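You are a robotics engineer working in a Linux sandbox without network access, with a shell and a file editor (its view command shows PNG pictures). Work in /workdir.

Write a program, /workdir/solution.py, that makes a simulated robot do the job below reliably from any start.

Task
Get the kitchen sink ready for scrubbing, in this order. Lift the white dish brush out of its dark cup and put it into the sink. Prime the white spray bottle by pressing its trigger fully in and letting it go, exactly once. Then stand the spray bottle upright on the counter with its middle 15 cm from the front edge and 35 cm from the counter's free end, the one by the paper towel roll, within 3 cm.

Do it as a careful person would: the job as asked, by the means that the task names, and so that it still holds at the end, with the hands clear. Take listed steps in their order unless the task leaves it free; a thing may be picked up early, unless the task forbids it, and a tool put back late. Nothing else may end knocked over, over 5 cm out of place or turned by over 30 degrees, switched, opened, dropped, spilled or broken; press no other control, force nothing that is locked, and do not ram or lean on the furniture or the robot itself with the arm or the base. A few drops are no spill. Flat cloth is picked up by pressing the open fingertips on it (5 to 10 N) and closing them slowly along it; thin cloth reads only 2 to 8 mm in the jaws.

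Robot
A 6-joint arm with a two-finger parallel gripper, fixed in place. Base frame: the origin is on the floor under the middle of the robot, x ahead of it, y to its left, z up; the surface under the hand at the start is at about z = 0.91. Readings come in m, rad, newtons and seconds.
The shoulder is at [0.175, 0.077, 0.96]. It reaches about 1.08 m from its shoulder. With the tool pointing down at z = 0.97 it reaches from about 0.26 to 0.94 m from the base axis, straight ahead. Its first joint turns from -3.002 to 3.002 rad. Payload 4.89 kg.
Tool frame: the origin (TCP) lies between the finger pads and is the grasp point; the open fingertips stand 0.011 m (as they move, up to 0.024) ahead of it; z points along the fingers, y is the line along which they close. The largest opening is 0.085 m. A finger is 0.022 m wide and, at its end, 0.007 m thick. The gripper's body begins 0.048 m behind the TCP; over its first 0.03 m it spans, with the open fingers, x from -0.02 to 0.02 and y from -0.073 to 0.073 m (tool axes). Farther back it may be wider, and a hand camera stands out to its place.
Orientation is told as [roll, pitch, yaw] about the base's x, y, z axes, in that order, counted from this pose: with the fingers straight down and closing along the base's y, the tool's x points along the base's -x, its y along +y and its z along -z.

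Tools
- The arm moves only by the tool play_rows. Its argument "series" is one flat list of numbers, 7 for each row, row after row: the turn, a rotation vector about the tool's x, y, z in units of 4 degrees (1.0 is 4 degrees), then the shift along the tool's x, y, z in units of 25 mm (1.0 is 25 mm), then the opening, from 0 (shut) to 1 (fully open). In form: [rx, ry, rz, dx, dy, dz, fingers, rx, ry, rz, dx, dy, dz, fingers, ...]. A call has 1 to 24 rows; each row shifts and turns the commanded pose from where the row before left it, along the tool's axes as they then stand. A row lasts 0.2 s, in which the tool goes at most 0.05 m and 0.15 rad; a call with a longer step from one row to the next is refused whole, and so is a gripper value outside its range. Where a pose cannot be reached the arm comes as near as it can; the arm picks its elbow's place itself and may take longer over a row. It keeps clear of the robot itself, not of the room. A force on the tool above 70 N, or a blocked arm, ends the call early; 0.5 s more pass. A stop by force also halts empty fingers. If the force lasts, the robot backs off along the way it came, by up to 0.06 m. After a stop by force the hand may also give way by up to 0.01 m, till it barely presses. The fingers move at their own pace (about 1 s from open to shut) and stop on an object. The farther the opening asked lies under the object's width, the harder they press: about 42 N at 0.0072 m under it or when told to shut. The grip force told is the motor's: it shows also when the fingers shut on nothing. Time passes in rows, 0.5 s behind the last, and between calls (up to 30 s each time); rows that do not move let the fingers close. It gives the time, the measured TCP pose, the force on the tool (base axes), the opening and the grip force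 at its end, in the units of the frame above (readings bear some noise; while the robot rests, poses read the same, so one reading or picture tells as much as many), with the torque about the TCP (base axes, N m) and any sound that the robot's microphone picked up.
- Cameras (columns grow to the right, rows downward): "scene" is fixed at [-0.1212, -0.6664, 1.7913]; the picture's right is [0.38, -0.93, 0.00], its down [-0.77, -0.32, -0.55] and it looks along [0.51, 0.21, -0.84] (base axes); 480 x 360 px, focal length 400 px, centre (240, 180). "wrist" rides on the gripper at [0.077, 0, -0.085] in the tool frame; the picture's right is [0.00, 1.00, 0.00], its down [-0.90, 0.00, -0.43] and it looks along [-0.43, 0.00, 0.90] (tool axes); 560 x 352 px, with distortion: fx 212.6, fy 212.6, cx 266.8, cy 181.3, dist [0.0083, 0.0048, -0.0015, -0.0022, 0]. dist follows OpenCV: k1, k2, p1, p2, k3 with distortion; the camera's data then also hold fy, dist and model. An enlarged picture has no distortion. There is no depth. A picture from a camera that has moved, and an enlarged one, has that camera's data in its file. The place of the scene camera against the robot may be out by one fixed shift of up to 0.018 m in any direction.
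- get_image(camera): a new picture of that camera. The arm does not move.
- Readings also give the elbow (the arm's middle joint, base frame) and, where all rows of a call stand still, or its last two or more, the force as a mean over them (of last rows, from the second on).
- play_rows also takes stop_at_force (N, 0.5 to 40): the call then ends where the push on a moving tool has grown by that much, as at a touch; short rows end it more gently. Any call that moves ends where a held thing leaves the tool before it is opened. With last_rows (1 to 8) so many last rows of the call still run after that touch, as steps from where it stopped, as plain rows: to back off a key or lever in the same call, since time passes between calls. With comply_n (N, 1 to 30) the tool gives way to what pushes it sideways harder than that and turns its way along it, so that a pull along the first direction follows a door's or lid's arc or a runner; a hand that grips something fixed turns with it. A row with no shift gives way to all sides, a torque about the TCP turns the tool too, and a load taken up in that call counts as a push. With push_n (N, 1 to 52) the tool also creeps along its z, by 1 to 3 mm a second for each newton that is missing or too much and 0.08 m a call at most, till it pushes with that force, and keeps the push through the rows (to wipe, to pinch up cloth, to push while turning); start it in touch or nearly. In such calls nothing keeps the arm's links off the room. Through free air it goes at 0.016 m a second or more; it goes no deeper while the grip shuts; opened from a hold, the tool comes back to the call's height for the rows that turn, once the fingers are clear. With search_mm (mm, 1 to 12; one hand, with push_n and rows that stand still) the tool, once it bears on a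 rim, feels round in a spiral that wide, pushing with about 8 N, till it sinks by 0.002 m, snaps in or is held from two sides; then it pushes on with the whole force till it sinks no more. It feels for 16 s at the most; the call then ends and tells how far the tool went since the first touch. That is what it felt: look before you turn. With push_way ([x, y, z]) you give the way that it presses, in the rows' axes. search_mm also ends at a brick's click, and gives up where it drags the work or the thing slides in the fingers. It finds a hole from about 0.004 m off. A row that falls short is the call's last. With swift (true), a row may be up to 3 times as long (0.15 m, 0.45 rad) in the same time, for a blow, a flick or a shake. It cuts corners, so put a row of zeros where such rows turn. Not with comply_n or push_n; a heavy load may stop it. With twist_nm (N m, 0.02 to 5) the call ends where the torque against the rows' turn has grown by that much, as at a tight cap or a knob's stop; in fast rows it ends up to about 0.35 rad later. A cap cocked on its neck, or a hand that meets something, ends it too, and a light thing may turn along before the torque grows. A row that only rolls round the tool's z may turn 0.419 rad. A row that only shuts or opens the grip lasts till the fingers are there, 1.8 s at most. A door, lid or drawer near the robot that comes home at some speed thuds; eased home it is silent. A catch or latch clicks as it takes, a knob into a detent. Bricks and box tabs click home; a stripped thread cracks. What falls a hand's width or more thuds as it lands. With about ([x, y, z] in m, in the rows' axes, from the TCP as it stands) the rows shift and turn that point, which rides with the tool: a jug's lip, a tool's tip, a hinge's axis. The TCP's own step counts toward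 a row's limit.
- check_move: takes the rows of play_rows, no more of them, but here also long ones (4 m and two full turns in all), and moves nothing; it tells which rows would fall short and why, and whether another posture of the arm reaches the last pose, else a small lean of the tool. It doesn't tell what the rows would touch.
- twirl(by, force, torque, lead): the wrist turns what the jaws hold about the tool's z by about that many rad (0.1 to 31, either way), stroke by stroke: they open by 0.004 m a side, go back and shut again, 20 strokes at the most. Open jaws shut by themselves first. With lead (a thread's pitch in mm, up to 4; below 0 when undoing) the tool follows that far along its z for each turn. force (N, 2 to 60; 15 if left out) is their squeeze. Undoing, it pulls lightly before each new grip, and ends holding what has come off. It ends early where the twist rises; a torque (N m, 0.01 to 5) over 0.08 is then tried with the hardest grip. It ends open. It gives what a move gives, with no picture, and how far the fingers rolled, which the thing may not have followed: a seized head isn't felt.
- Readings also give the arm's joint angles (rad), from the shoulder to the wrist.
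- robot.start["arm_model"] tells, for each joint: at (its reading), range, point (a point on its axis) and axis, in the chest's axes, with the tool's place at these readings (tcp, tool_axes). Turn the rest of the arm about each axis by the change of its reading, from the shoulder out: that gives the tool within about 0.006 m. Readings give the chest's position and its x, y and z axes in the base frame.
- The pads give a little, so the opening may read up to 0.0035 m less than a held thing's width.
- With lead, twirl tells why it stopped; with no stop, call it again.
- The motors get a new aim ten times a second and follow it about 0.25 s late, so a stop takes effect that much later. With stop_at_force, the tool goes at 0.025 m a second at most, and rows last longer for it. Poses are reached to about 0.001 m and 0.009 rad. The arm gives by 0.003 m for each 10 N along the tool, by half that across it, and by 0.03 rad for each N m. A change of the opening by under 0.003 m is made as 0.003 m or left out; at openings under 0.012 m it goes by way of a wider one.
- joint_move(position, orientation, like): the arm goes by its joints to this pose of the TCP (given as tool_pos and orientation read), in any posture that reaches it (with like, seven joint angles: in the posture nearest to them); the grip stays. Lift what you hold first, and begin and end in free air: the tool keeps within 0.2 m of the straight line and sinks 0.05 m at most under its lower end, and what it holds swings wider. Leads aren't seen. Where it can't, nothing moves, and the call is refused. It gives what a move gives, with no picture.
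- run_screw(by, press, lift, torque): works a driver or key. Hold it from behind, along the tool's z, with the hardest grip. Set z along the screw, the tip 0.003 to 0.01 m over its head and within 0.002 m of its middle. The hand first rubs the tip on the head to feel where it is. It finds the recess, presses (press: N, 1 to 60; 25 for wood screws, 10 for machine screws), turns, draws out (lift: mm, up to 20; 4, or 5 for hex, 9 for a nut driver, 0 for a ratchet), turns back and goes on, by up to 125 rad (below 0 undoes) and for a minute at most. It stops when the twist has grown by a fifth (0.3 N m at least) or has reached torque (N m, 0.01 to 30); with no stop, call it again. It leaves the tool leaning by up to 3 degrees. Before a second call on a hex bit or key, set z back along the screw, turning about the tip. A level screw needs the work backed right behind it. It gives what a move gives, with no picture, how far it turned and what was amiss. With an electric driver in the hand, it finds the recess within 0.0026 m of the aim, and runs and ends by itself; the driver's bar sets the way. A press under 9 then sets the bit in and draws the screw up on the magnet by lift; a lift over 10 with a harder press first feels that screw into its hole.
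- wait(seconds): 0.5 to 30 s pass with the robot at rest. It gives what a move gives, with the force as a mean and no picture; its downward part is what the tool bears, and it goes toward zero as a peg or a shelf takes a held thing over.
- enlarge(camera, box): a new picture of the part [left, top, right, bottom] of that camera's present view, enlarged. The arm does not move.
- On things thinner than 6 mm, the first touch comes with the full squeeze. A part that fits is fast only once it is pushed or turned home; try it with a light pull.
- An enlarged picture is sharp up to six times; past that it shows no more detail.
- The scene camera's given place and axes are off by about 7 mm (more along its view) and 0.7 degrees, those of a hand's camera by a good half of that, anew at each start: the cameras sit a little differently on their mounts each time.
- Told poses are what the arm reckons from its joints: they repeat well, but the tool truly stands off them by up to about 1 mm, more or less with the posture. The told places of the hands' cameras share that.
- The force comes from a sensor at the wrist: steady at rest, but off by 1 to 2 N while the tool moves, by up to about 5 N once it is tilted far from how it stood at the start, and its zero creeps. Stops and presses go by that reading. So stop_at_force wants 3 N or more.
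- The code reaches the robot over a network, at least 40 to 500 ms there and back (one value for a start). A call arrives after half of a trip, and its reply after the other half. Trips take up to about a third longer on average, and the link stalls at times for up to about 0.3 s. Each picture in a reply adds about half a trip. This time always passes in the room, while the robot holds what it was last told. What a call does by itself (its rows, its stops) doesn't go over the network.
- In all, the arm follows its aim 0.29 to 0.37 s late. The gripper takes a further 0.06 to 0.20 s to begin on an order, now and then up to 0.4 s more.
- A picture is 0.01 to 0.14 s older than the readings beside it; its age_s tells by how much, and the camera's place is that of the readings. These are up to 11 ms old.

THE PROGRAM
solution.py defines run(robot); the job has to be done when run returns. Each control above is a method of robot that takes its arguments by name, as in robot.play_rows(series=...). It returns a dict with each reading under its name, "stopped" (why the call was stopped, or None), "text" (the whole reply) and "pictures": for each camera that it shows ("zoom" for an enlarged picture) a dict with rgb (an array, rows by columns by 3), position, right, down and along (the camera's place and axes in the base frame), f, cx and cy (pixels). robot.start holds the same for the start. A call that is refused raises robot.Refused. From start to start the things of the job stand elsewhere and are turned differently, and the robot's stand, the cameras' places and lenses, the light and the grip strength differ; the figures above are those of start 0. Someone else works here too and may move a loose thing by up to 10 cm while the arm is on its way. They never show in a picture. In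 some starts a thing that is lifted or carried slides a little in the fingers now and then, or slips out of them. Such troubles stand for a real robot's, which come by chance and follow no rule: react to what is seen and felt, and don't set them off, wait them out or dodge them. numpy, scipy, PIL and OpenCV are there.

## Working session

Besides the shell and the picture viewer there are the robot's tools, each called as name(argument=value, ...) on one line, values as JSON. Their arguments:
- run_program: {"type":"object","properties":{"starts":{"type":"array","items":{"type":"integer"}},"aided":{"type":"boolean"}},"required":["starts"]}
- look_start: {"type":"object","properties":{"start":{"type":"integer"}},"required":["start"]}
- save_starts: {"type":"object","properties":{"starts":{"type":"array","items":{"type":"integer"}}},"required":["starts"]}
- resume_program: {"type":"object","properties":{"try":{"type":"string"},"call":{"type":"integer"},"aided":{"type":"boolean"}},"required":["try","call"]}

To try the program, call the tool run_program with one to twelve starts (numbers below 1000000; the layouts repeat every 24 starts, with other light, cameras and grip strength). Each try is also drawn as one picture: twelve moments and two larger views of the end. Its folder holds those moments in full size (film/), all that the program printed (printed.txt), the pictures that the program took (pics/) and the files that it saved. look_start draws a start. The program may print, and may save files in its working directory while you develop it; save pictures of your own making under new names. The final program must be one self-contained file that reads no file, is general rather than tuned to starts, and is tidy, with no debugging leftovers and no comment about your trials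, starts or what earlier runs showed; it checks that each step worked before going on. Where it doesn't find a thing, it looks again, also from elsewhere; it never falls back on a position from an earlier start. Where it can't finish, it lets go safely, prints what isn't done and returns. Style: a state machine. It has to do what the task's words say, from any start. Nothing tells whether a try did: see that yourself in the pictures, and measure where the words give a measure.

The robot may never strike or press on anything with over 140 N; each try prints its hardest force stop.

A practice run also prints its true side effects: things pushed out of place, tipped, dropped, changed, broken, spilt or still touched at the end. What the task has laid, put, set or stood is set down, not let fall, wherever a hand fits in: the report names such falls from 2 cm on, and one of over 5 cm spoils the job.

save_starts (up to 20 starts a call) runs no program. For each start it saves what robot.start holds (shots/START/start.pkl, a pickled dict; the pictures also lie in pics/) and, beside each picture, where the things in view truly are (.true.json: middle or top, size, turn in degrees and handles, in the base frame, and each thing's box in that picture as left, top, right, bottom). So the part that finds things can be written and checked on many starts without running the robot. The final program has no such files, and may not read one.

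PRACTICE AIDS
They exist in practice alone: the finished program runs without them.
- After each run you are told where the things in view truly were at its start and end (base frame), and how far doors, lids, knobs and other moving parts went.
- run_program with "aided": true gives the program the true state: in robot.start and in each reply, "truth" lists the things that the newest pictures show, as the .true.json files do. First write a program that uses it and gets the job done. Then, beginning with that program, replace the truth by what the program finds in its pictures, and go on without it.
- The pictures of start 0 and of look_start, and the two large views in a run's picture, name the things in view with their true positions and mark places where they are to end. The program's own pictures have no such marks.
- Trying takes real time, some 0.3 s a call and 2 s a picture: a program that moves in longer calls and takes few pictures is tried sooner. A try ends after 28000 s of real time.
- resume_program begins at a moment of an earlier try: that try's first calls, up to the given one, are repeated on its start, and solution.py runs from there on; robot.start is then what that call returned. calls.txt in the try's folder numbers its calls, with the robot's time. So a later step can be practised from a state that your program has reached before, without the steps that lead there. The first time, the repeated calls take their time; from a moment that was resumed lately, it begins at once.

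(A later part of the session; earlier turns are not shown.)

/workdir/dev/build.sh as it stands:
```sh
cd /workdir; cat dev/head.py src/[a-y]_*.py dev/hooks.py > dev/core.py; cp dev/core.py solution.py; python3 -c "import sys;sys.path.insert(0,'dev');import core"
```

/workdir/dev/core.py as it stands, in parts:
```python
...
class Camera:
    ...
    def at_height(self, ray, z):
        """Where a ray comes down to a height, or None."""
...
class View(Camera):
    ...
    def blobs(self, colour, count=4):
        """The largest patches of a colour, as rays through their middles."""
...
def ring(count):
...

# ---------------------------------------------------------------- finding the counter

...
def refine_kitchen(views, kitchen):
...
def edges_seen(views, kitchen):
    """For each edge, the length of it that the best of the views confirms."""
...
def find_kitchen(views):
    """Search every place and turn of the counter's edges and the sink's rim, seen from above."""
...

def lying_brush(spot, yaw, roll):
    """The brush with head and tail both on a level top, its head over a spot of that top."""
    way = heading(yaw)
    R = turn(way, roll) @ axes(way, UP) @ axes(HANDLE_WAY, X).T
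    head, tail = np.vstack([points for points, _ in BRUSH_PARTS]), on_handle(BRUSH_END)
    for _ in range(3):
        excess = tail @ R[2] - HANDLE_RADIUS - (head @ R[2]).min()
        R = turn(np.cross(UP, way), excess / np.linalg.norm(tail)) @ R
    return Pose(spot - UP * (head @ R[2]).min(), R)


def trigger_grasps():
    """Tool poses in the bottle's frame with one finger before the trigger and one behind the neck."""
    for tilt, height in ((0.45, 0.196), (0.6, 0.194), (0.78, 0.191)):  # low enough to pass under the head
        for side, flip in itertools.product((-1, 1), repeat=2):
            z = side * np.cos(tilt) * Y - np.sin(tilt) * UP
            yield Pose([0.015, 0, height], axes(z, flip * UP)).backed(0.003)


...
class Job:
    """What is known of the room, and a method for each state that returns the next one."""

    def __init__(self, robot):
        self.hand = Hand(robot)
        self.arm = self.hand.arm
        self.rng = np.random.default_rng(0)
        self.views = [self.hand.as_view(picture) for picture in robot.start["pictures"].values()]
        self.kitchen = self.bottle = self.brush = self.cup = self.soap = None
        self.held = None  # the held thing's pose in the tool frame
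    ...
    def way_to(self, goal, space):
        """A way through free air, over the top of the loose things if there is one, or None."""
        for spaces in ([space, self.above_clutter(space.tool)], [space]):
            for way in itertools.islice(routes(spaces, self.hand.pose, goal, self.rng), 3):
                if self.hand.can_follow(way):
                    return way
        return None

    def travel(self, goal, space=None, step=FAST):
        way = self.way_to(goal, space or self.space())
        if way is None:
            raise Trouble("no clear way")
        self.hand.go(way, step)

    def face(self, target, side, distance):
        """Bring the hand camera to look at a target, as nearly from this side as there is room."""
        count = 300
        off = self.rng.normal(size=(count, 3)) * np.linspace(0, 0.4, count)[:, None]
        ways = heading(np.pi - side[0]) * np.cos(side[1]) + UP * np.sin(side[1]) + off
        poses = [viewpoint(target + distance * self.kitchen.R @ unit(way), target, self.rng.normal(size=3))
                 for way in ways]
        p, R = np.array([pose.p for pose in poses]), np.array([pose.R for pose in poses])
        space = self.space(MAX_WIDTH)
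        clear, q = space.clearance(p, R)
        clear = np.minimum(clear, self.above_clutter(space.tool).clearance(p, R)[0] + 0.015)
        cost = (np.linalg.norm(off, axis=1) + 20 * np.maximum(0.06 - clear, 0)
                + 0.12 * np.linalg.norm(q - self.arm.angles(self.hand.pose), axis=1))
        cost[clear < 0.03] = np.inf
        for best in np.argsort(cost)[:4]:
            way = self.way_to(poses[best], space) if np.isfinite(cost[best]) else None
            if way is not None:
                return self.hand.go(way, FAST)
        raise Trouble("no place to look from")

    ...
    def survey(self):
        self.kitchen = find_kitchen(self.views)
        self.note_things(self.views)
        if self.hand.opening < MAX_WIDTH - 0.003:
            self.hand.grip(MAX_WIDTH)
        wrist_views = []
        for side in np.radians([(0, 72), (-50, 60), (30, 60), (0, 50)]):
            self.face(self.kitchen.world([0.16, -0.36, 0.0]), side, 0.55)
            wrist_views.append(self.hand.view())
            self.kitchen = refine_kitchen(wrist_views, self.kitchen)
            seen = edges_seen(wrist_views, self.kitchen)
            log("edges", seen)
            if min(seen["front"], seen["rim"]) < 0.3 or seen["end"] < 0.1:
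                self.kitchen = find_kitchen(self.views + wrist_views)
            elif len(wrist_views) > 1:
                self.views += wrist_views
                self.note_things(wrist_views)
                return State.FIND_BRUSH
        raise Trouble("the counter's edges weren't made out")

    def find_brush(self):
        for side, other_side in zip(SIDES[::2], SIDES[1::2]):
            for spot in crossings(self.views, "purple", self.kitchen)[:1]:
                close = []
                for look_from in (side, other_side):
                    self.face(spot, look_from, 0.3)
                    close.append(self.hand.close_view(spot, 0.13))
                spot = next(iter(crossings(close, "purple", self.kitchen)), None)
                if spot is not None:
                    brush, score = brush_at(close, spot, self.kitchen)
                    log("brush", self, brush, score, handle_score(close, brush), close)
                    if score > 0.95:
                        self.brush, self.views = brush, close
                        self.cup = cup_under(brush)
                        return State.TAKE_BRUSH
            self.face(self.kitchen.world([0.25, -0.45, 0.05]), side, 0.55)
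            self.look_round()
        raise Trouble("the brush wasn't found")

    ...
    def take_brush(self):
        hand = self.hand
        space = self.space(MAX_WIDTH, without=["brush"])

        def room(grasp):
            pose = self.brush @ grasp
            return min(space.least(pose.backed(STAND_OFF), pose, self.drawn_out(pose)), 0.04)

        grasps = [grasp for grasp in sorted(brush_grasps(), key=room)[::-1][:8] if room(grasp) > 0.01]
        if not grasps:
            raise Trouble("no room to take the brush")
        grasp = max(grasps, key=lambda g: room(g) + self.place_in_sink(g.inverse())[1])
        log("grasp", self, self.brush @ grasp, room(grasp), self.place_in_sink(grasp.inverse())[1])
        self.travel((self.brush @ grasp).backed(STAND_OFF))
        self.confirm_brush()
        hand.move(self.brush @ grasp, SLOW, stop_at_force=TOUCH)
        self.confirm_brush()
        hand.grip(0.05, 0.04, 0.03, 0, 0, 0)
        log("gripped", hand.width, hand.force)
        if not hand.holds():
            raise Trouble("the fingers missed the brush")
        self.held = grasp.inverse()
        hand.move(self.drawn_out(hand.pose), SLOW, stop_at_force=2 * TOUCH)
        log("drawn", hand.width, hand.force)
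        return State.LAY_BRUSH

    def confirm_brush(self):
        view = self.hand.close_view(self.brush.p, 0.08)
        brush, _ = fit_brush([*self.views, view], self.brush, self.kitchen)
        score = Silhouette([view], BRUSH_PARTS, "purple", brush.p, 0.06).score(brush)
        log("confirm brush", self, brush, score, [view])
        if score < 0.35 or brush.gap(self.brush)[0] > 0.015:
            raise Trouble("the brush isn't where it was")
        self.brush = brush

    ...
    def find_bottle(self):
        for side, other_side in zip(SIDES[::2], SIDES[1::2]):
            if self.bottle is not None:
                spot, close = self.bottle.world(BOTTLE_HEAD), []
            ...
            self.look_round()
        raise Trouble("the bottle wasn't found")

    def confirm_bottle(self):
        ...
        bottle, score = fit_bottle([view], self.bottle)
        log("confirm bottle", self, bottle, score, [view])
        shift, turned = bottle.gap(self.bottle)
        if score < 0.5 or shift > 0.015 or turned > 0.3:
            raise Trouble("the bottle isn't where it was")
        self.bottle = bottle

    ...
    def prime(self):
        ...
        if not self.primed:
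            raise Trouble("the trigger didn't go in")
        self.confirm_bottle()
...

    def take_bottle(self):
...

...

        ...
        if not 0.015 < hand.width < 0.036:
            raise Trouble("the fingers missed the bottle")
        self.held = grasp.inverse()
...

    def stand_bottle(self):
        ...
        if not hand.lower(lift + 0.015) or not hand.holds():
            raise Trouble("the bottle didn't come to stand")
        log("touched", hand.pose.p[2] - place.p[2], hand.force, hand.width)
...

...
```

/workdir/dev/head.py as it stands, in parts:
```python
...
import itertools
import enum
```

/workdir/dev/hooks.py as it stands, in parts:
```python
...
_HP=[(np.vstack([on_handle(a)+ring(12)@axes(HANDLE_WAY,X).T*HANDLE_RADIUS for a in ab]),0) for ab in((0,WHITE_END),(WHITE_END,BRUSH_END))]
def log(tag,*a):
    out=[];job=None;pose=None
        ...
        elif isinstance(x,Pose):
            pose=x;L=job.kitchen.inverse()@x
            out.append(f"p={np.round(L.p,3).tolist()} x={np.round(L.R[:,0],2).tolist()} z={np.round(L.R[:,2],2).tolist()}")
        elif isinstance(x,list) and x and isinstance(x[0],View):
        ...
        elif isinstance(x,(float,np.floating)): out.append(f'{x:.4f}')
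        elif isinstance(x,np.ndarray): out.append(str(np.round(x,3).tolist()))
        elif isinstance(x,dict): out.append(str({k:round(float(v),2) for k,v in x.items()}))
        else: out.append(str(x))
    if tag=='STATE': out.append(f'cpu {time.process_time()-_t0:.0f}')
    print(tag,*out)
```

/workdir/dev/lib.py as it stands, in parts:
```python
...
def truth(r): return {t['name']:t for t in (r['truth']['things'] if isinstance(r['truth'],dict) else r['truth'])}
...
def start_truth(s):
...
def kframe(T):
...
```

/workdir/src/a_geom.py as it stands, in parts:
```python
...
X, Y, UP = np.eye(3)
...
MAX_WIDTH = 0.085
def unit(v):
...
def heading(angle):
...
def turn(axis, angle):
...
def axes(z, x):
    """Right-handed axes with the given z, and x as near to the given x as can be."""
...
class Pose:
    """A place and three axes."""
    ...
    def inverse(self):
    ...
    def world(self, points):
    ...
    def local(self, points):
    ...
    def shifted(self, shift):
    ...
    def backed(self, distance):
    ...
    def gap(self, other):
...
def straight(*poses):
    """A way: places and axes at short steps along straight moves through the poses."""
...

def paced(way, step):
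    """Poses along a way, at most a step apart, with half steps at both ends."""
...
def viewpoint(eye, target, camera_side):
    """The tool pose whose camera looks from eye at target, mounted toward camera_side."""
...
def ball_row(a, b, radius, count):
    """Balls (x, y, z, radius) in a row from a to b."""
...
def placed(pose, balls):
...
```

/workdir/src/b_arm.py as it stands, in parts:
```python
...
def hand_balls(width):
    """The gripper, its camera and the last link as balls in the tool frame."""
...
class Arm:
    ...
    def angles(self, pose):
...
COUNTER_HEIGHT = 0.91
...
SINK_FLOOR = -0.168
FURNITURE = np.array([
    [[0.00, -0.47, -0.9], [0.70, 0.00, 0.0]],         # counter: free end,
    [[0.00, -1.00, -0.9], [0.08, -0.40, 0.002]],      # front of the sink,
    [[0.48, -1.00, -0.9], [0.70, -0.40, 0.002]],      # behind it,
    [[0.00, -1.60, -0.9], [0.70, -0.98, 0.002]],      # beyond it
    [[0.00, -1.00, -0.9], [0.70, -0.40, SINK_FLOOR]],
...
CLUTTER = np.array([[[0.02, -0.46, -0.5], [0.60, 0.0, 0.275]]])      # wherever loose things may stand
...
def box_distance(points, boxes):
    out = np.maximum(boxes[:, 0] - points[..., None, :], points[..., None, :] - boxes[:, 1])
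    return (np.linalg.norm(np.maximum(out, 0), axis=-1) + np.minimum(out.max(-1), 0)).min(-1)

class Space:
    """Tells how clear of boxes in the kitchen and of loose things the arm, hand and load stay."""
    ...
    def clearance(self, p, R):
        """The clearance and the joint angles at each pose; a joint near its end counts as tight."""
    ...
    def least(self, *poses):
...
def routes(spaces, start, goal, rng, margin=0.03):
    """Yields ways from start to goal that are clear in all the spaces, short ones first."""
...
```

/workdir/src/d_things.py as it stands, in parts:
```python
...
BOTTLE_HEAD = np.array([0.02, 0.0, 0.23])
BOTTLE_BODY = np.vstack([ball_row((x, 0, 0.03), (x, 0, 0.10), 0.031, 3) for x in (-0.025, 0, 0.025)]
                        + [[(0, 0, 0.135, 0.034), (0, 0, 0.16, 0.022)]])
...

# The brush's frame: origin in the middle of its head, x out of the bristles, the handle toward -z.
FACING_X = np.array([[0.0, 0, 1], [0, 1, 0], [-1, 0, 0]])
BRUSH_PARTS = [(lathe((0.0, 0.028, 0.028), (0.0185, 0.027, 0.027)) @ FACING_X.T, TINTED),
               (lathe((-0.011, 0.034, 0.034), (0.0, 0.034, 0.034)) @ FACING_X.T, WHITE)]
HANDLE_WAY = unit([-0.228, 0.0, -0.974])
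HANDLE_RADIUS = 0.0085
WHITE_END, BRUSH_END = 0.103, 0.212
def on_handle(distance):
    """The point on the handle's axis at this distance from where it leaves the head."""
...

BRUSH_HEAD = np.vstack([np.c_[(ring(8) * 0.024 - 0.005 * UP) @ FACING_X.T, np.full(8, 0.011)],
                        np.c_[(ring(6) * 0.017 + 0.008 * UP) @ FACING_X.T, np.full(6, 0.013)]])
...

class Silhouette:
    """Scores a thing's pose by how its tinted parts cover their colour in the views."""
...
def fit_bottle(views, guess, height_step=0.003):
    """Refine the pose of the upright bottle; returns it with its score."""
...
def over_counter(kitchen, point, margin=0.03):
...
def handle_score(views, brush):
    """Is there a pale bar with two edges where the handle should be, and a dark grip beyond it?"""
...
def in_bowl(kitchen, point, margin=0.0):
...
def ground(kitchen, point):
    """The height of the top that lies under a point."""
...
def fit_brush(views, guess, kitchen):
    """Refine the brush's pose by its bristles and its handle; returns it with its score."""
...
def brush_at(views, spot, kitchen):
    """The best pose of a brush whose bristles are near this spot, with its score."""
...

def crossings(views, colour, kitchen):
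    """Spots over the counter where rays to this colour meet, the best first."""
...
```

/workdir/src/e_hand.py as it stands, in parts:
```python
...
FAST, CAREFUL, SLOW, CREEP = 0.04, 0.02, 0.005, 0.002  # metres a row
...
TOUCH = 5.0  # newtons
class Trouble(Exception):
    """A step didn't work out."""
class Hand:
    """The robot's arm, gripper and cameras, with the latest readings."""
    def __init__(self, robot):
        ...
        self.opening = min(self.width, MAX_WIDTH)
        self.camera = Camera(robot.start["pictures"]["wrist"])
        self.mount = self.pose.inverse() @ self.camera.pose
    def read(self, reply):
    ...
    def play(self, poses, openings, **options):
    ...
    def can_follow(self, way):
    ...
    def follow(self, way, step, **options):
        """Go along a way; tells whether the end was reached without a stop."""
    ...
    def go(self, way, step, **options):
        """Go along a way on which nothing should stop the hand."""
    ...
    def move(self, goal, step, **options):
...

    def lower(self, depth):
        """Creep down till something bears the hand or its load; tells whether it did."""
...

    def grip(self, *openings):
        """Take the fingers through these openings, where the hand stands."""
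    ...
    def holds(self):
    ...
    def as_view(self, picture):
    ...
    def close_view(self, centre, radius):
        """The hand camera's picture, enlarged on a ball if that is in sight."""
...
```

View /workdir/dev/m.png

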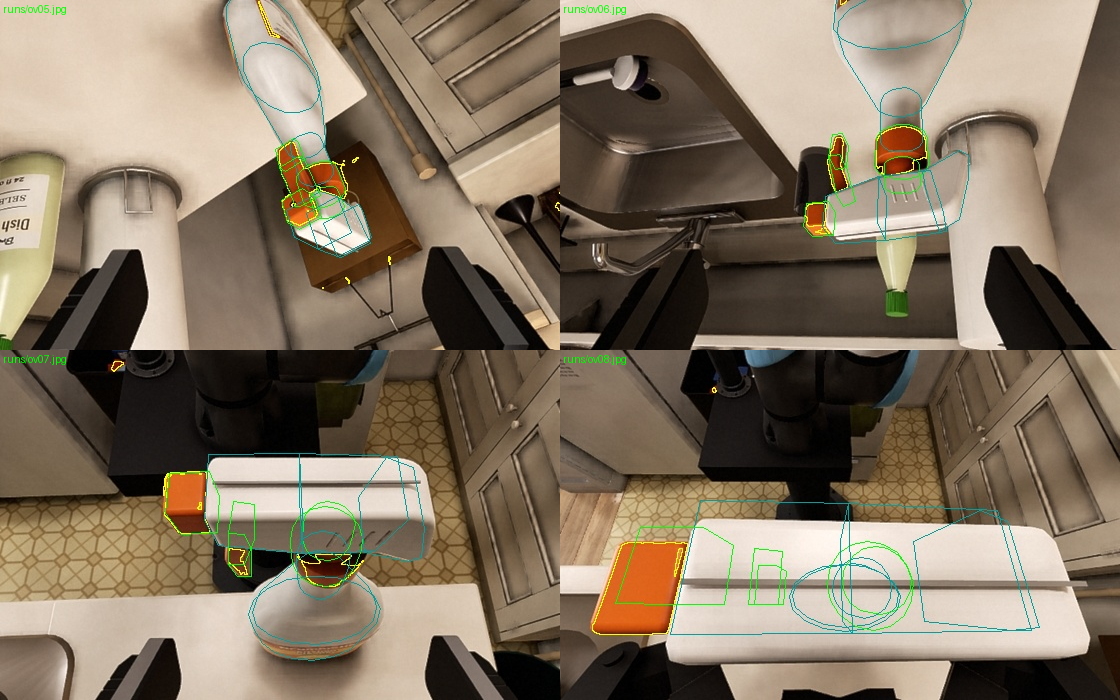

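```bash
cd /workdir && cat > src/f_grasp.py <<'E'
# ---------------------------------------------------------------- ways to take and put things

def cup_under(brush):
    """The cup's pose if the brush stands in it, else None."""
    way = brush.R @ HANDLE_WAY
    if way[2] > -0.7 or brush.p[2] < COUNTER_HEIGHT + CUP_HEIGHT:
        return None
    neck = brush.world(on_handle(0.0))
    inside = neck + way * (COUNTER_HEIGHT + 0.065 - neck[2]) / way[2]
    return Pose(inside - 0.065 * UP, np.eye(3))


def brush_grasps(brush, kitchen):
    """Tool poses in the brush's frame: on the head where that is raised, else on the handle."""
    floor = ground(kitchen, brush.p)
    if brush.p[2] > floor + 0.08:
        for lean, side, flip in itertools.product(np.radians(np.arange(45, 110, 10)), (-1, 1), (-1, 1)):
            z = side * np.sin(lean) * Y - np.cos(lean) * UP
            yield Pose([0.004, 0, 0], axes(z, flip * UP)).backed(0.006)
        return
    way = brush.R @ HANDLE_WAY
    for distance, lean, tilt, flip in itertools.product((0.045, 0.07), (0, -0.4, 0.4), (0, -0.3, 0.3), (-1, 1)):
        spot = brush.world(on_handle(distance))
        spot[2] = max(spot[2], floor + 0.026)
        z = -UP + lean * way + tilt * np.cross(way, UP)
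        yield brush.inverse() @ Pose(spot, axes(z, flip * way))


def lying_brush(yaw, roll):
    """The brush with head and tail both on the level z = 0, its head over the origin."""
    way = heading(yaw)
    R = turn(way, roll) @ axes(way, UP) @ axes(HANDLE_WAY, X).T
    head, tail = np.vstack([points for points, _ in BRUSH_PARTS]), on_handle(BRUSH_END)
    for _ in range(3):
        excess = tail @ R[2] - HANDLE_RADIUS - (head @ R[2]).min()
        R = turn(np.cross(UP, way), excess / np.linalg.norm(tail)) @ R
    return Pose(-UP * (head @ R[2]).min(), R)


def trigger_grasps():
    """Tool poses in the bottle's frame, with one finger before the trigger and one behind the neck.

    They are low enough to pass under the head, with the camera below, where it sees the trigger.
    """
    for side in (1, -1):
        for tilt, height in ((0.45, 0.196), (0.6, 0.194), (0.78, 0.191)):
            z = side * np.cos(tilt) * Y - np.sin(tilt) * UP
            yield Pose([0.015, 0, height], axes(z, -UP)).backed(0.003)


def bottle_grasps():
    """Tool poses in the bottle's frame that take its head from above, by the flat sides."""
    for flip, lean in itertools.product((1, -1), (0, 0.25, -0.25)):
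        yield Pose([0, 0, 0.254], axes(np.sin(lean) * X - np.cos(lean) * UP, flip * X))


E
cat > src/g_job.py <<'E'
# ---------------------------------------------------------------- the job

BOTTLE_GOAL = np.array([0.15, -0.35, 0.0])  # in the kitchen's frame
STAND_OFF = 0.08                            # where an approach begins
AMPLE, TIGHT = 0.035, 0.008                 # clearances: more doesn't matter, less won't do
TRIES = 5                                   # for each of the job's steps
# Sides to look from: (angle from the counter's front toward its free end, angle above level).
SIDES = np.radians([(20, 30), (-65, 35), (0, 85), (55, 45), (-35, 60), (-10, 20)])


class State(enum.Enum):
    SURVEY = enum.auto()
    FIND_BRUSH = enum.auto()
    TAKE_BRUSH = enum.auto()
    LAY_BRUSH = enum.auto()
    CHECK_BRUSH = enum.auto()
    FIND_BOTTLE = enum.auto()
    PRIME = enum.auto()
    TAKE_BOTTLE = enum.auto()
    STAND_BOTTLE = enum.auto()
    CHECK_BOTTLE = enum.auto()
    RECOVER = enum.auto()
    GIVE_UP = enum.auto()
    END = enum.auto()


class Step(enum.Enum):
    COUNTER = "finding the counter"
    BRUSH = "putting the brush into the sink"
    PRIME = "priming the spray bottle"
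    STAND = "standing the spray bottle in its place"


class Job:
    """What is known of the room, and a method for each state that returns the next one."""

    def __init__(self, robot):
        self.hand = Hand(robot)
        self.arm = self.hand.arm
        self.rng = np.random.default_rng(0)
        self.views = [self.hand.as_view(picture) for picture in robot.start["pictures"].values()]
        self.kitchen = self.bottle = self.brush = self.cup = self.soap = None
        self.held = None  # the held thing's pose in the tool frame
        self.to_do = list(Step)
        self.setbacks = collections.Counter()

    # ---- keeping clear

    def things(self, without=()):
        shapes = {"bottle": (self.bottle, BOTTLE), "brush": (self.brush, BRUSH),
                  "cup": (self.cup, CUP), "soap": (self.soap, SOAP)}
        return [placed(pose, balls) for name, (pose, balls) in shapes.items()
                if pose is not None and name not in without]

    def space(self, width=MAX_WIDTH, load=(), without=()):
        tool = np.vstack([hand_balls(width), *load])
        return Space(self.arm, self.kitchen, FURNITURE, self.things(without), tool)

    def above_clutter(self, tool):
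        return Space(self.arm, self.kitchen, CLUTTER, [], tool)

    def way_to(self, goal, space):
        """A way through free air, over the top of the loose things if there is one, or None."""
        for spaces in ([space, self.above_clutter(space.tool)], [space]):
            for way in itertools.islice(routes(spaces, self.hand.pose, goal, self.rng), 3):
                if self.hand.can_follow(way):
                    return way
        return None

    def travel(self, goals, space=None, step=FAST):
        """Go to the first of these poses to which there is a way; returns its index."""
        for index, goal in enumerate(goals[:4]):
            way = self.way_to(goal, space or self.space())
            if way is not None:
                self.hand.go(way, step)
                return index
        raise Trouble("no clear way")

    def face(self, target, side, distance):
        """Bring the hand camera to look at a target, as nearly from this side as there is room."""
        off = self.rng.normal(size=(400, 3)) * np.linspace(0, 0.5, 400)[:, None]
        ways = unit(heading(np.pi - side[0]) * np.cos(side[1]) + UP * np.sin(side[1]) + off)
        poses = [viewpoint(target + distance * self.kitchen.R @ way, target, self.rng.normal(size=3))
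                 for way in ways]
        space = self.space()
        clear, q = space.clearance(*stacked(poses))
        clear = np.minimum(clear, self.above_clutter(space.tool).clearance(*stacked(poses))[0] + 0.015)
        cost = (np.linalg.norm(off, axis=1) + 20 * np.maximum(0.06 - clear, 0)
                + 0.12 * np.linalg.norm(q - self.arm.angles(self.hand.pose), axis=1))
        self.travel([poses[i] for i in np.argsort(cost) if clear[i] > 0.03])

    def back_off(self):
        """Draw the open hand back, along its fingers if there is room for that."""
        hand, space = self.hand, self.space(self.hand.width, without=["bottle", "brush"])
        here = hand.pose
        ends = [here.backed(STAND_OFF), here.backed(0.04).shifted(0.05 * UP), here.backed(0.04)]
        for end in ends:
            if space.least(here, end) > min(space.least(here) - 0.003, TIGHT):
                if hand.can_follow(straight(here, end)):
                    return hand.move(end, 2 * SLOW)

    # ---- looking

    def look_round(self):
        self.views = [self.hand.view("scene"), self.hand.view()]
        self.note_things(self.views)

    def note_things(self, views):
        """Note roughly where the bottle and the soap stand; the later views count more."""
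        for view in views:
            bottle, score = find_bottle([view], self.kitchen)
            if score > 0.5:
                self.bottle = bottle
            caps = (view.at_height(ray, COUNTER_HEIGHT + SOAP_CAP) for ray in view.blobs("green", 2))
            cap = next((cap for cap in caps if cap is not None and over_counter(self.kitchen, cap)), None)
            if cap is not None:
                self.soap = Pose(cap - SOAP_CAP * UP, np.eye(3))

    def close_views(self, spot, sides, distance, radius):
        views = []
        for side in sides:
            self.face(spot, side, distance)
            views.append(self.hand.close_view(spot, radius))
        return views

    def confirm_brush(self):
        view = self.hand.close_view(self.brush.p, 0.08)
        brush, _ = fit_brush([*self.views, view], self.brush, self.kitchen)
        score = Silhouette([view], BRUSH_PARTS, "purple", brush.p, 0.06).score(brush)
        log("confirm brush", self, brush, score, [view])
        if score < 0.4 or brush.gap(self.brush)[0] > 0.015:
            raise Trouble("the brush isn't where it was")
        self.brush = brush

    def confirm_bottle(self):
        view = self.hand.close_view(self.bottle.world(BOTTLE_HEAD), 0.065)
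        bottle, score = fit_bottle([view], self.bottle)
        log("confirm bottle", self, bottle, score, [view])
        shift, turned = bottle.gap(self.bottle)
        if score < 0.5 or shift > 0.018 or turned > 0.3:
            raise Trouble("the bottle isn't where it was")
        self.bottle = bottle

    # ---- the counter

    def survey(self):
        self.kitchen = find_kitchen(self.views)
        self.note_things(self.views)
        wrist_views = []
        for side in np.radians([(0, 72), (-40, 60), (30, 60), (0, 50)]):
            self.face(self.kitchen.world([0.16, -0.33, 0.0]), side, 0.55)
            wrist_views.append(self.hand.view())
            self.kitchen = refine_kitchen(wrist_views, self.kitchen)
            seen = edges_seen(wrist_views, self.kitchen)
            if min(seen["front"], seen["rim"]) < 0.3 or seen["end"] < 0.08:
                self.kitchen = find_kitchen(self.views + wrist_views)
            elif len(wrist_views) > 1:
                log("kitchen", self, seen)
                self.views += wrist_views
                self.note_things(wrist_views)
                self.to_do.remove(Step.COUNTER)
                return State.FIND_BRUSH
        raise Trouble("the counter's edges weren't made out")

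    # ---- the brush

    def find_brush(self):
        for sides in SIDES.reshape(-1, 2, 2):
            for spot in crossings(self.views, "purple", self.kitchen)[:1]:
                low = spot[2] < COUNTER_HEIGHT + CUP_HEIGHT
                views = self.close_views(spot, SIDES[[2, 4]] if low else sides, 0.45 if low else 0.3, 0.16)
                for spot in crossings(views, "purple", self.kitchen)[:1]:
                    brush, score = brush_at(views, spot, self.kitchen)
                    log("brush", self, brush, score, handle_score(views, brush), views)
                    if score > 1.0:
                        self.brush, self.views = brush, views
                        self.cup = cup_under(brush) or self.cup
                        return State.CHECK_BRUSH if self.in_sink(brush) else State.TAKE_BRUSH
            self.face(self.kitchen.world([0.25, -0.5, 0.0]), sides[0] + (0, 0.3), 0.6)
            self.look_round()
        raise Trouble("the brush wasn't found")

    def in_sink(self, brush):
        return all(in_bowl(self.kitchen, p, -0.01) and p[2] < COUNTER_HEIGHT
                   for p in (brush.p, brush.world(on_handle(BRUSH_END))))

    def drawn_out(self, grasp):
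        """Where a grasp gets to when the brush is drawn up till its tail is clear of the cup."""
        way = UP if cup_under(self.brush) is None else unit(UP - self.brush.R @ HANDLE_WAY)
        rise = COUNTER_HEIGHT + CUP_HEIGHT + 0.04 - self.brush.world(on_handle(BRUSH_END))[2]
        return grasp.shifted(way * rise / way[2])

    def places_in_sink(self, held):
        """Tool poses that lay the brush, held like this, on the sink's floor; (worth, pose), best first."""
        spots = self.kitchen.world([(x, y, SINK_FLOOR) for x in (0.17, 0.21, 0.27)
                                    for y in (-0.58, -0.63, -0.82)])
        poses, costs = [], []
        for brush in LYING_BRUSHES:
            tool = brush @ held.inverse()
            if tool.R[2, 2] < -0.7:
                for spot in spots:
                    if in_bowl(self.kitchen, spot + brush.world(on_handle(BRUSH_END)), 0.06):
                        poses.append(tool.shifted(spot))
                        costs.append(brush.p[2] + 0.02 * np.linalg.norm(spot - self.brush.p))
        if not poses:
            return []
        p, R = stacked(poses)
        space = self.space(0.06, without=["brush"])
        low, q = space.clearance(p, R)
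        clear = np.minimum(*(space.clearance(p + rise * UP, R)[0] for rise in (0.04, 0.1)))
        turning = np.linalg.norm(q - self.arm.angles(self.brush @ held.inverse()), axis=1)
        worth = np.minimum(clear, 0.045) - costs - 0.004 * turning
        return [(worth[i], poses[i]) for i in np.argsort(-worth) if low[i] > 0.002 and clear[i] > 0.02]

    def take_brush(self):
        hand, space = self.hand, self.space(without=["brush"])
        neighbours = Space(self.arm, self.kitchen, FURNITURE[:0], self.things(["brush", "cup"]), space.tool)
        options = []
        for grasp in brush_grasps(self.brush, self.kitchen):
            pose = self.brush @ grasp
            room = space.least(pose.backed(STAND_OFF), pose, self.drawn_out(pose))
            places = self.places_in_sink(grasp.inverse()) if room > TIGHT else []
            if places:
                apart = min(neighbours.least(pose.backed(STAND_OFF), pose), 0.12)
                options.append((min(room, AMPLE) + 0.2 * apart + places[0][0], grasp))
        grasps = [grasp for _, grasp in sorted(options, key=lambda option: -option[0])]
        grasp = grasps[self.travel([(self.brush @ grasp).backed(STAND_OFF) for grasp in grasps])]
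        log("grasp", self, self.brush @ grasp, len(grasps))
        self.confirm_brush()
        hand.move(self.brush @ grasp, SLOW, stop_at_force=TOUCH)
        self.confirm_brush()
        hand.grip(0.06, 0.045, 0.035, 0.025, 0, 0, 0)
        log("gripped", hand.width, hand.force)
        if not hand.holds():
            raise Trouble("the fingers missed the brush")
        self.held = grasp.inverse()
        hand.move(self.drawn_out(hand.pose), SLOW, stop_at_force=2 * TOUCH)
        return State.LAY_BRUSH

    def lay_brush(self):
        hand = self.hand
        places = [pose for _, pose in self.places_in_sink(self.held)[::3]]
        carrying = self.space(hand.width, [placed(self.held, BRUSH)], without=["brush"])
        place = places[self.travel([pose.shifted(0.08 * UP) for pose in places], carrying, CAREFUL)]
        log("place", self, place)
        hand.lower(0.05, SLOW)
        hand.lower(hand.pose.p[2] - place.p[2] + 0.02, CREEP)
        log("touched", hand.pose.p[2] - place.p[2], hand.force, hand.width)
        if not hand.holds() or hand.pose.p[2] > place.p[2] + 0.035:
            raise Trouble("the brush didn't get to the sink's floor")
        self.brush = hand.pose @ self.held
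        self.release(0.06)
        return State.CHECK_BRUSH

    def check_brush(self):
        middle = self.brush.world(on_handle(0.08))
        views = self.close_views(middle, SIDES[[2, 4]], 0.42, 0.16)
        brush, score = brush_near(views, self.brush, self.kitchen)
        log("laid brush", self, brush, score, handle_score(views, brush), views)
        if handle_score(views, brush) < 0.5 or not self.in_sink(brush):
            raise Trouble("the brush isn't seen in the sink")
        self.brush = brush
        self.to_do.remove(Step.BRUSH)
        return State.FIND_BOTTLE

    # ---- the bottle

    def find_bottle(self):
        for sides in SIDES.reshape(-1, 2, 2):
            if self.bottle is not None:
                views = self.close_views(self.bottle.world(BOTTLE_HEAD), sides[::-1], 0.27, 0.12)
                bottle, score = find_bottle(views, self.kitchen)
                log("bottle", self, bottle, score, views)
                if score > 0.55:
                    self.bottle = bottle
                    return State.PRIME if Step.PRIME in self.to_do else State.TAKE_BOTTLE
            self.face(self.kitchen.world([0.15, -0.25, 0.1]), sides[0] + (0, 0.3), 0.5)
            self.look_round()
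        raise Trouble("the bottle wasn't found")

    def standing(self):
        """The bottle's pose, with its base put level with the counter's top."""
        return Pose([*self.bottle.p[:2], COUNTER_HEIGHT], self.bottle.R)

    def reach_bottle(self, grasps, *then):
        """Bring the open fingers to the first of the grasps with room, also for the shifts that follow."""
        hand, space = self.hand, self.space(without=["bottle"])

        def room(grasp):
            pose = self.standing() @ grasp
            return min(space.least(pose.backed(STAND_OFF), pose, *map(pose.shifted, then)), AMPLE)

        grasps = [grasp for grasp in sorted(grasps, key=lambda g: -room(g)) if room(grasp) > TIGHT]
        grasp = grasps[self.travel([(self.standing() @ grasp).backed(STAND_OFF) for grasp in grasps])]
        log("grasp", self, self.standing() @ grasp, room(grasp))
        for _ in range(2):
            self.confirm_bottle()
            hand.move(self.standing() @ grasp, SLOW, stop_at_force=TOUCH)
        return grasp

    def prime(self):
        """Squeeze trigger and neck together; the hand follows their middle, so the bottle stays put."""
        hand = self.hand
        self.reach_bottle(trigger_grasps())
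        widths = [0.078, 0.071, 0.065, 0.061, 0.057, 0.053, 0.049]
        stroke = [hand.pose.shifted(self.bottle.R[:, 0] * np.clip((width - TRIGGER_OUT) / 2, -0.006, 0))
                  for width in widths]
        hand.play(stroke + stroke[-1:] * 5, widths + [0.04, 0, 0, 0, 0])
        pressed = abs(hand.width - TRIGGER_IN) < 0.005
        log("pressed", hand.width, hand.force)
        if pressed:
            self.to_do.remove(Step.PRIME)
        hand.play(stroke[::-1] + stroke[:1], widths[::-1] + [MAX_WIDTH])
        if not pressed:
            raise Trouble("the trigger didn't go in")
        self.back_off()
        self.confirm_bottle()
        return State.TAKE_BOTTLE

    def take_bottle(self):
        hand = self.hand
        shift = self.kitchen.world(BOTTLE_GOAL) - self.standing().p
        grasp = self.reach_bottle(bottle_grasps(), shift, shift + STAND_OFF * UP)
        hand.grip(0.06, 0.045, 0.035, 0.028, 0.022, 0, 0, 0)
        log("gripped", hand.width, hand.force)
        if not 0.018 < hand.width < 0.036:
            raise Trouble("the fingers missed the bottle")
        self.held = grasp.inverse()
        return State.STAND_BOTTLE

    def stand_bottle(self):
        hand, lift = self.hand, 0.018
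        place = hand.pose.shifted(self.kitchen.world(BOTTLE_GOAL) - (hand.pose @ self.held).p)
        hand.move(hand.pose.shifted(lift * UP), SLOW)
        log("lifted", hand.width, hand.force)
        hand.move(place.shifted(lift * UP), SLOW, stop_at_force=TOUCH)
        if not hand.lower(lift + 0.015, CREEP) or not hand.holds():
            raise Trouble("the bottle didn't come to stand")
        log("touched", hand.pose.p[2] - place.p[2], hand.force, hand.width)
        self.bottle = hand.pose @ self.held
        self.release(0.05)
        return State.CHECK_BOTTLE

    def check_bottle(self):
        self.face(self.bottle.world(BOTTLE_HEAD), SIDES[0], 0.3)
        self.confirm_bottle()
        if np.linalg.norm((self.kitchen.local(self.bottle.p) - BOTTLE_GOAL)[:2]) > 0.012:
            raise Trouble("the bottle stands beside its place")
        self.to_do.remove(Step.STAND)
        return State.END

    # ---- letting go and starting over

    def release(self, opening):
        """Open slowly from a thing that is set down, and leave it."""
        self.hand.grip(*np.linspace(self.hand.width, max(opening, self.hand.width), 8))
        self.held = None
        self.back_off()
        self.hand.grip(MAX_WIDTH)

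    def let_go(self):
        """Set down what is held, right where it is, and get the hand free."""
        if self.held is not None and self.hand.holds():
            self.hand.lower(self.hand.pose.p[2] - ground(self.kitchen, self.hand.pose.p), CREEP)
        self.release(MAX_WIDTH if self.hand.width > 0.04 else 0.06)

    def recover(self):
        step = self.to_do[0]
        if step is Step.COUNTER:
            return State.SURVEY
        if step is Step.BRUSH and self.held is not None and self.hand.holds():
            self.hand.move(self.hand.pose.shifted(0.03 * UP), SLOW)
            return State.LAY_BRUSH
        self.let_go()
        self.look_round()
        return State.FIND_BRUSH if step is Step.BRUSH else State.FIND_BOTTLE

    def give_up(self):
        print("Not done: " + "; ".join(step.value for step in self.to_do) + ".")
        with contextlib.suppress(Trouble):
            self.let_go()
        return State.END

    def advance(self, state):
        """Run one state; a setback leads to another try at the step, while tries are left."""
        try:
            return getattr(self, state.name.lower())()
        except Trouble as trouble:
            step = self.to_do[0]
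            print(f"While {step.value}: {trouble}")
            self.setbacks[step] += 1
            return State.RECOVER if self.setbacks[step] < TRIES else State.GIVE_UP


def run(robot):
    job, state = Job(robot), State.SURVEY
    while state is not State.END:
        log("STATE", state.name)
        state = job.advance(state)
E
python3 - <<'E'
p='src/a_geom.py';s=open(p).read()
s=s.replace('def paced(','''def stacked(poses):
    return np.array([pose.p for pose in poses]), np.array([pose.R for pose in poses])


def paced(''')
open(p,'w').write(s)
p='src/b_arm.py';s=open(p).read()
s=s.replace("+ np.minimum(out.max(-1), 0)).min(-1)","+ np.minimum(out.max(-1), 0)).min(-1, initial=9.0)")
open(p,'w').write(s)
p='src/e_hand.py';s=open(p).read()
old=s[s.index('    def lower('):s.index('    def grip(')]
s=s.replace(old,'''    def lower(self, depth, step):
        """Go down till something bears the hand or its load; tells whether it did."""
        return not self.follow(straight(self.pose, self.pose.shifted(-depth * UP)), step,
                               stop_at_force=TOUCH)

''')
open(p,'w').write(s)
p='src/d_things.py';s=open(p).read()
old=s[s.index('BOTTLE_BODY = '):s.index("# The brush's frame")]
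s=s.replace(old,'''BOTTLE = np.vstack([*(ball_row((x, 0, 0.03), (x, 0, 0.10), 0.031, 3) for x in (-0.025, 0, 0.025)),
                    ball_row((-0.028, 0, 0.24), (0.046, 0, 0.256), 0.02, 5),
                    [(0, 0, 0.135, 0.034), (0, 0, 0.16, 0.022), (0, 0, 0.19, 0.018), (0, 0, 0.215, 0.02),
                     (0.042, 0, 0.225, 0.014), (0.042, 0, 0.205, 0.012)]])
TRIGGER_OUT, TRIGGER_IN = 0.063, 0.050  # the span from the trigger to the back of the neck

''')
old=s[s.index('BRUSH_HEAD = '):s.index("class Silhouette")]
s=s.replace(old,'''BRUSH = np.vstack([np.c_[(ring(8) * 0.024 - 0.005 * UP) @ FACING_X.T, np.full(8, 0.011)],
                   np.c_[(ring(6) * 0.017 + 0.008 * UP) @ FACING_X.T, np.full(6, 0.013)],
                   ball_row(on_handle(0.01), on_handle(BRUSH_END - 0.008), 0.01, 12)])

CUP_HEIGHT, SOAP_CAP = 0.10, 0.238
CUP = ball_row((0, 0, 0.025), (0, 0, 0.075), 0.042, 3)
SOAP = np.vstack([ball_row((0, 0, 0.04), (0, 0, 0.15), 0.047, 4),
                  ball_row((0, 0, 0.20), (0, 0, SOAP_CAP), 0.025, 2)])


''')
s=s.replace('def crossings(','''def lying_brush(yaw, roll):
    """The brush with head and tail both on the level z = 0, its head over the origin."""
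    way = heading(yaw)
    R = turn(way, roll) @ axes(way, UP) @ axes(HANDLE_WAY, X).T
    head, tail = np.vstack([points for points, _ in BRUSH_PARTS]), on_handle(BRUSH_END)
    for _ in range(3):
        excess = tail @ R[2] - HANDLE_RADIUS - (head @ R[2]).min()
        R = turn(np.cross(UP, way), excess / np.linalg.norm(tail)) @ R
    return Pose(-UP * (head @ R[2]).min(), R)


LYING_BRUSHES = [lying_brush(yaw, roll)
                 for yaw, roll in itertools.product(np.radians(np.arange(0, 360, 15)), repeat=2)]


def brush_near(views, guess, kitchen):
    """The best pose of a brush that lies about where it is guessed, but may have rolled."""
    way = guess.R @ HANDLE_WAY
    yaw, spot = np.arctan2(way[1], way[0]), np.r_[guess.p[:2], ground(kitchen, guess.p)]
    aside = np.cross(UP, heading(yaw))
    guesses = [lying_brush(yaw + swing, roll).shifted(spot + shift * aside)
               for swing in np.arange(-4, 5) * 0.06 for roll in np.arange(6) * np.pi / 3
               for shift in np.arange(-6, 7) * 0.008]
    guesses.sort(key=lambda g: -handle_score(views, g))
    return max((fit_brush(views, g, kitchen) for g in guesses[:8]), key=lambda f: f[1])


def crossings(''')
open(p,'w').write(s)
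p='src/f_grasp.py';s=open(p).read()
s=s.replace(s[s.index('def lying_brush('):s.index('def trigger_grasps(')],'')
open(p,'w').write(s)
p='dev/head.py';s=open(p).read().replace('import enum','import enum, collections, contextlib');open(p,'w').write(s)
p='dev/hooks.py';s=open(p).read()
s=s.replace("def log(tag,*a):","""import lib as _lib
_T={};_K=[None]
_oldread=Hand.read
def _read(self,reply):
    _oldread(self,reply)
    if _K[0] is None:
        for s in range(24):
            st=pickle.load(open(f'/workdir/shots/{s}/start.pkl','rb'))
            if np.linalg.norm(np.subtract(st['tool_pos'],reply['tool_pos']))<0.002 and np.linalg.norm(st['pictures']['scene']['position']-np.array(reply['pictures']['scene']['position']))<0.1:
                _T.update(_lib.start_truth(s));o,u,v=_lib.kframe(_T);_K[0]=Pose(o+UP*0.91,np.c_[u,v,UP])
        if _K[0] is None: _K[0]=False
    if 'truth' in reply: _T.update(_lib.truth(reply))
Hand.read=_read
def log(tag,*a):""")
s=s.replace("""pose=x;L=job.kitchen.inverse()@x
            out.append(f"p={np.round(L.p,3).tolist()} x={np.round(L.R[:,0],2).tolist()} z={np.round(L.R[:,2],2).tolist()}")""","""pose=x;L=(_K[0] or job.kitchen).inverse()@x
            if 'bottle' in tag:
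                e=np.round(-x.local(_T['spray bottle']['centre'])*1000+(2,0,135)).astype(int).tolist() if _T else ''
                out.append(f"{np.round(L.p[:2],3).tolist()} yaw {np.degrees(np.arctan2(L.R[0,0],-L.R[1,0])):.0f} e{e}")
            else: out.append(f"{np.round(L.p,3).tolist()} x{np.round(L.R[:,0],2).tolist()} z{np.round(L.R[:,2],2).tolist()}".replace(' ',''))""")
s=s.replace("    if tag=='STATE': out.append(f'cpu {time.process_time()-_t0:.0f}')","""    if tag=='kitchen' and _K[0]: out.append(f'goal err {np.round((_K[0].local(job.kitchen.world(BOTTLE_GOAL))-BOTTLE_GOAL)*1000,1)}')
    if tag=='STATE': return""").replace("{x:.4f}","{x:.3f}").replace("np.round(x,3).tolist()","np.round(x,2).tolist()")
open(p,'w').write(s)
E
sh dev/build.sh
```

```text
(no output)
```

run_program(starts=[9,0], aided=true)

```text
start 9: the program crashed; ended at 134 s after 72 calls; force stops 0; side effects: none; picture: runs/018_start9/film.png
truly, at the start (base frame, m): dish brush middle [0.712, -0.105, 1.044], turned -101.0 degrees; kitchen sink middle [0.68, -0.445, 0.826], turned 0.0 degrees; spray bottle trigger middle [0.447, 0.054, 1.135], turned to -0.0 degrees (shut 0.0, open 20.0); spray bottle middle [0.447, 0.09, 1.045], turned 90.0 degrees; kitchen counter top [0.55, 0.06, 0.91], turned 0.0 degrees; thyme jar middle [0.863, -0.11, 1.25], turned -58.0 degrees; cinnamon jar middle [0.863, -0.044, 1.25], turned -100.0 degrees; chili jar middle [0.863, -0.176, 1.25], turned -103.0 degrees; turmeric jar middle [0.863, 0.022, 1.25], turned -111.0 degrees; ginger jar middle [0.863, -0.242, 1.25], turned -123.0 degrees; dish soap bottle middle [0.789, 0.03, 1.035], turned -30.0 degrees; brush cup middle [0.756, -0.093, 0.96], turned 0.0 degrees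; oregano jar middle [0.863, 0.088, 1.25], turned -121.0 degrees; nutmeg jar middle [0.863, -0.308, 1.25], turned -89.0 degrees
truly, at the end (base frame, m): dish brush middle [0.636, -0.453, 0.771], turned -179.0 degrees; kitchen sink middle [0.68, -0.445, 0.826], turned 0.0 degrees; spray bottle trigger middle [0.545, -0.12, 1.135], turned to -0.0 degrees (shut 0.0, open 20.0); spray bottle middle [0.55, -0.083, 1.045], turned 82.0 degrees; kitchen counter top [0.55, 0.06, 0.91], turned 0.0 degrees
truly, parts that move: spray bottle trigger turns from 0 (shut) to 20 (open) degrees: -0 at the start, -0 to 20 on the way, -0 at the end; faucet spout turns from -35 (shut) to 35 (open) degrees: 0 at the start, 0 to 0 on the way, 0 at the end; faucet lever turns from 0 (shut) to 30 (open) degrees: -0 at the start, -0 to -0 on the way, -0 at the end; top counter drawer slides from 0 (shut) to 359 (open) mm: 0 at the start, 0 to 0 on the way, 0 at the end; left sink door turns from 0 (shut) to 90 (open) degrees: 0 at the start, 0 to 0 on the way, 0 at the end
.19]z[-0.23,-0.13,0.96] 0.836
confirm brush [0.272,-0.398,0.228]x[-0.95,0.24,-0.2]z[-0.23,-0.13,0.96] 0.514
gripped 0.032 [0.7, -0.3, 4.4]
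place [0.267,-0.632,-0.131]x[-0.54,-0.73,0.42]z[-0.04,-0.48,-0.88]
touched 0.008 [-0.6, 0.0, 1.6] 0.032
laid brush [0.27,-0.636,-0.129]x[-0.82,0.47,-0.32]z[0.43,0.88,0.19] 1.902 0.977
bottle [0.046, -0.186] yaw -1 e[-2, -1, 3] 0.714
grasp [0.044,-0.201,0.193]x[-0.7,0.01,-0.71]z[0.71,-0.01,-0.7] 0.035
confirm bottle [0.055, -0.186] yaw 0 e[-2, 8, 2] 0.821
confirm bottle [0.056, -0.185] yaw -11 e[-4, 6, 7] 0.848
pressed 0.048 [0.8, 0.1, 2.8]
confirm bottle [0.056, -0.183] yaw -8 e[-2, 7, 2] 0.814
grasp [0.056,-0.183,0.254]x[-0.14,-0.99,0.0]z[0.0,0.0,-1.0] 0.035
confirm bottle [0.046, -0.18] yaw -7 e[-3, -3, -12] 0.774
confirm bottle [0.046, -0.179] yaw -8 e[-5, -3, -7] 0.846
gripped 0.024 [0.6, -0.8, 0.5]
lifted 0.024 [0.3, -0.2, -8.7]
touched -0.000 [0.9, -0.5, -6.2] 0.024
confirm bottle [0.165, -0.366] yaw -9 e[3, 14, -5] 0.820
While standing the spray bottle in its place: the bottle stands beside its place
Traceback (most recent call last):
  File "solution.py", line 1256, in run
    state = job.advance(state)
  File "solution.py", line 1244, in advance
    return getattr(self, state.name.lower())()
           ~~~~~~~~~~~~~~~~~~~~~~~~~~~~~~~~~^^
  File "solution.py", line 1231, in recover
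    self.let_go()
    ~~~~~~~~~~~^^
  File "solution.py", line 1222, in let_go
    self.release(MAX_WIDTH if self.hand.width > 0.04 else 0.06)
    ~~~~~~~~~~~~^^^^^^^^^^^^^^^^^^^^^^^^^^^^^^^^^^^^^^^^^^^^^^^
  File "solution.py", line 1213, in release
    self.hand.grip(*np.linspace(self.hand.width, max(opening, self.hand.width), 8))
    ~~~~~~~~~~~~~~^^^^^^^^^^^^^^^^^^^^^^^^^^^^^^^^^^^^^^^^^^^^^^^^^^^^^^^^^^^^^^^^^
  File "solution.py", line 792, in grip
    self.play([self.pose] * len(openings), openings)
    ~~~~~~~~~^^^^^^^^^^^^^^^^^^^^^^^^^^^^^^^^^^^^^^^
  File "solution.py", line 751, in play
    reply = self.robot.play_rows(series=self.series(poses, openings), **options)
Refused: 1.0035294117647058 is not a number from 0 to 1

start 0: the program crashed; ended at 27 s after 18 calls; force stops 0; side effects: none; picture: runs/018_start0/film.png
truly, at the start (base frame, m): dish brush middle [0.429, -0.577, 1.044], turned -146.0 degrees; kitchen sink middle [0.166, -0.795, 0.826], turned -45.0 degrees; spray bottle trigger middle [0.456, -0.385, 1.135], turned to -0.0 degrees (shut 0.0, open 20.0); spray bottle middle [0.482, -0.36, 1.045], turned 45.0 degrees; kitchen counter top [0.431, -0.346, 0.91], turned -45.0 degrees; paper towel roll middle [0.665, -0.422, 1.058], turned -45.0 degrees; oregano jar middle [0.673, -0.548, 1.25], turned -166.0 degrees; turmeric jar middle [0.626, -0.595, 1.25], turned -156.0 degrees; cumin jar middle [0.719, -0.502, 1.25], turned -133.0 degrees; cinnamon jar middle [0.579, -0.642, 1.25], turned -145.0 degrees; paprika jar middle [0.766, -0.455, 1.25], turned -97.0 degrees; dish soap bottle middle [0.579, -0.537, 1.035], turned -75.0 degrees; thyme jar middle [0.533, -0.688, 1.25], turned -103.0 degrees; paper towel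 stand middle [0.662, -0.421, 1.075], turned 155.0 degrees; chili jar middle [0.486, -0.735, 1.25], turned -148.0 degrees; brush cup middle [0.469, -0.6, 0.96], turned -45.0 degrees
truly, at the end (base frame, m): dish brush middle [0.429, -0.577, 1.044], turned -146.0 degrees; kitchen sink middle [0.166, -0.795, 0.826], turned -45.0 degrees; spray bottle trigger middle [0.456, -0.385, 1.135], turned to -0.0 degrees (shut 0.0, open 20.0); spray bottle middle [0.482, -0.36, 1.045], turned 45.0 degrees; kitchen counter top [0.431, -0.346, 0.91], turned -45.0 degrees; brush cup middle [0.469, -0.6, 0.96], turned -45.0 degrees; thyme jar middle [0.533, -0.688, 1.25], turned -103.0 degrees; dish soap bottle middle [0.579, -0.537, 1.035], turned -75.0 degrees; chili jar middle [0.486, -0.735, 1.25], turned -148.0 degrees; cinnamon jar middle [0.579, -0.642, 1.25], turned -145.0 degrees; ginger jar middle [0.439, -0.782, 1.25], turned -168.0 degrees; turmeric jar middle [0.626, -0.595, 1.25], turned -156.0 degrees; nutmeg jar middle [0.393, -0.828, 1.25], turned -134.0 degrees; oregano jar middle [0.673, -0.548, 1.25], turned -166.0 degrees; paper towel roll middle [0.665, -0.422, 1.058], turned -45.0 degrees; basil jar middle [0.346, -0.875, 1.249], turned -166.0 degrees
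truly, parts that move: spray bottle trigger turns from 0 (shut) to 20 (open) degrees: -0 at the start, -0 to -0 on the way, -0 at the end; faucet spout turns from -35 (shut) to 35 (open) degrees: 0 at the start, 0 to 0 on the way, 0 at the end
kitchen {'front': 0.74, 'end': 0.32, 'rim': 1.01} goal err [-4.3 -4.6  0. ]
brush [0.276,-0.4,0.22]x[-0.94,0.27,-0.2]z[-0.24,-0.13,0.96] 1.638 0.729
grasp [0.27,-0.404,0.222]x[0.06,-0.44,-0.89]z[0.33,0.86,-0.4] 12
confirm brush [0.275,-0.4,0.221]x[-0.94,0.26,-0.2]z[-0.24,-0.12,0.96] 0.774
confirm brush [0.274,-0.401,0.225]x[-0.94,0.27,-0.2]z[-0.24,-0.13,0.96] 0.370
While putting the brush into the sink: the brush isn't where it was
Traceback (most recent call last):
  File "solution.py", line 1256, in run
    state = job.advance(state)
  File "solution.py", line 1244, in advance
    return getattr(self, state.name.lower())()
           ~~~~~~~~~~~~~~~~~~~~~~~~~~~~~~~~~^^
  File "solution.py", line 1231, in recover
    self.let_go()
    ~~~~~~~~~~~^^
  File "solution.py", line 1222, in let_go
    self.release(MAX_WIDTH if self.hand.width > 0.04 else 0.06)
    ~~~~~~~~~~~~^^^^^^^^^^^^^^^^^^^^^^^^^^^^^^^^^^^^^^^^^^^^^^^
  File "solution.py", line 1213, in release
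    self.hand.grip(*np.linspace(self.hand.width, max(opening, self.hand.width), 8))
    ~~~~~~~~~~~~~~^^^^^^^^^^^^^^^^^^^^^^^^^^^^^^^^^^^^^^^^^^^^^^^^^^^^^^^^^^^^^^^^^
  File "solution.py", line 792, in grip
    self.play([self.pose] * len(openings), openings)
    ~~~~~~~~~^^^^^^^^^^^^^^^^^^^^^^^^^^^^^^^^^^^^^^^
  File "solution.py", line 751, in play
    reply = self.robot.play_rows(series=self.series(poses, openings), **options)
Refused: 1.0011764705882351 is not a number from 0 to 1
```

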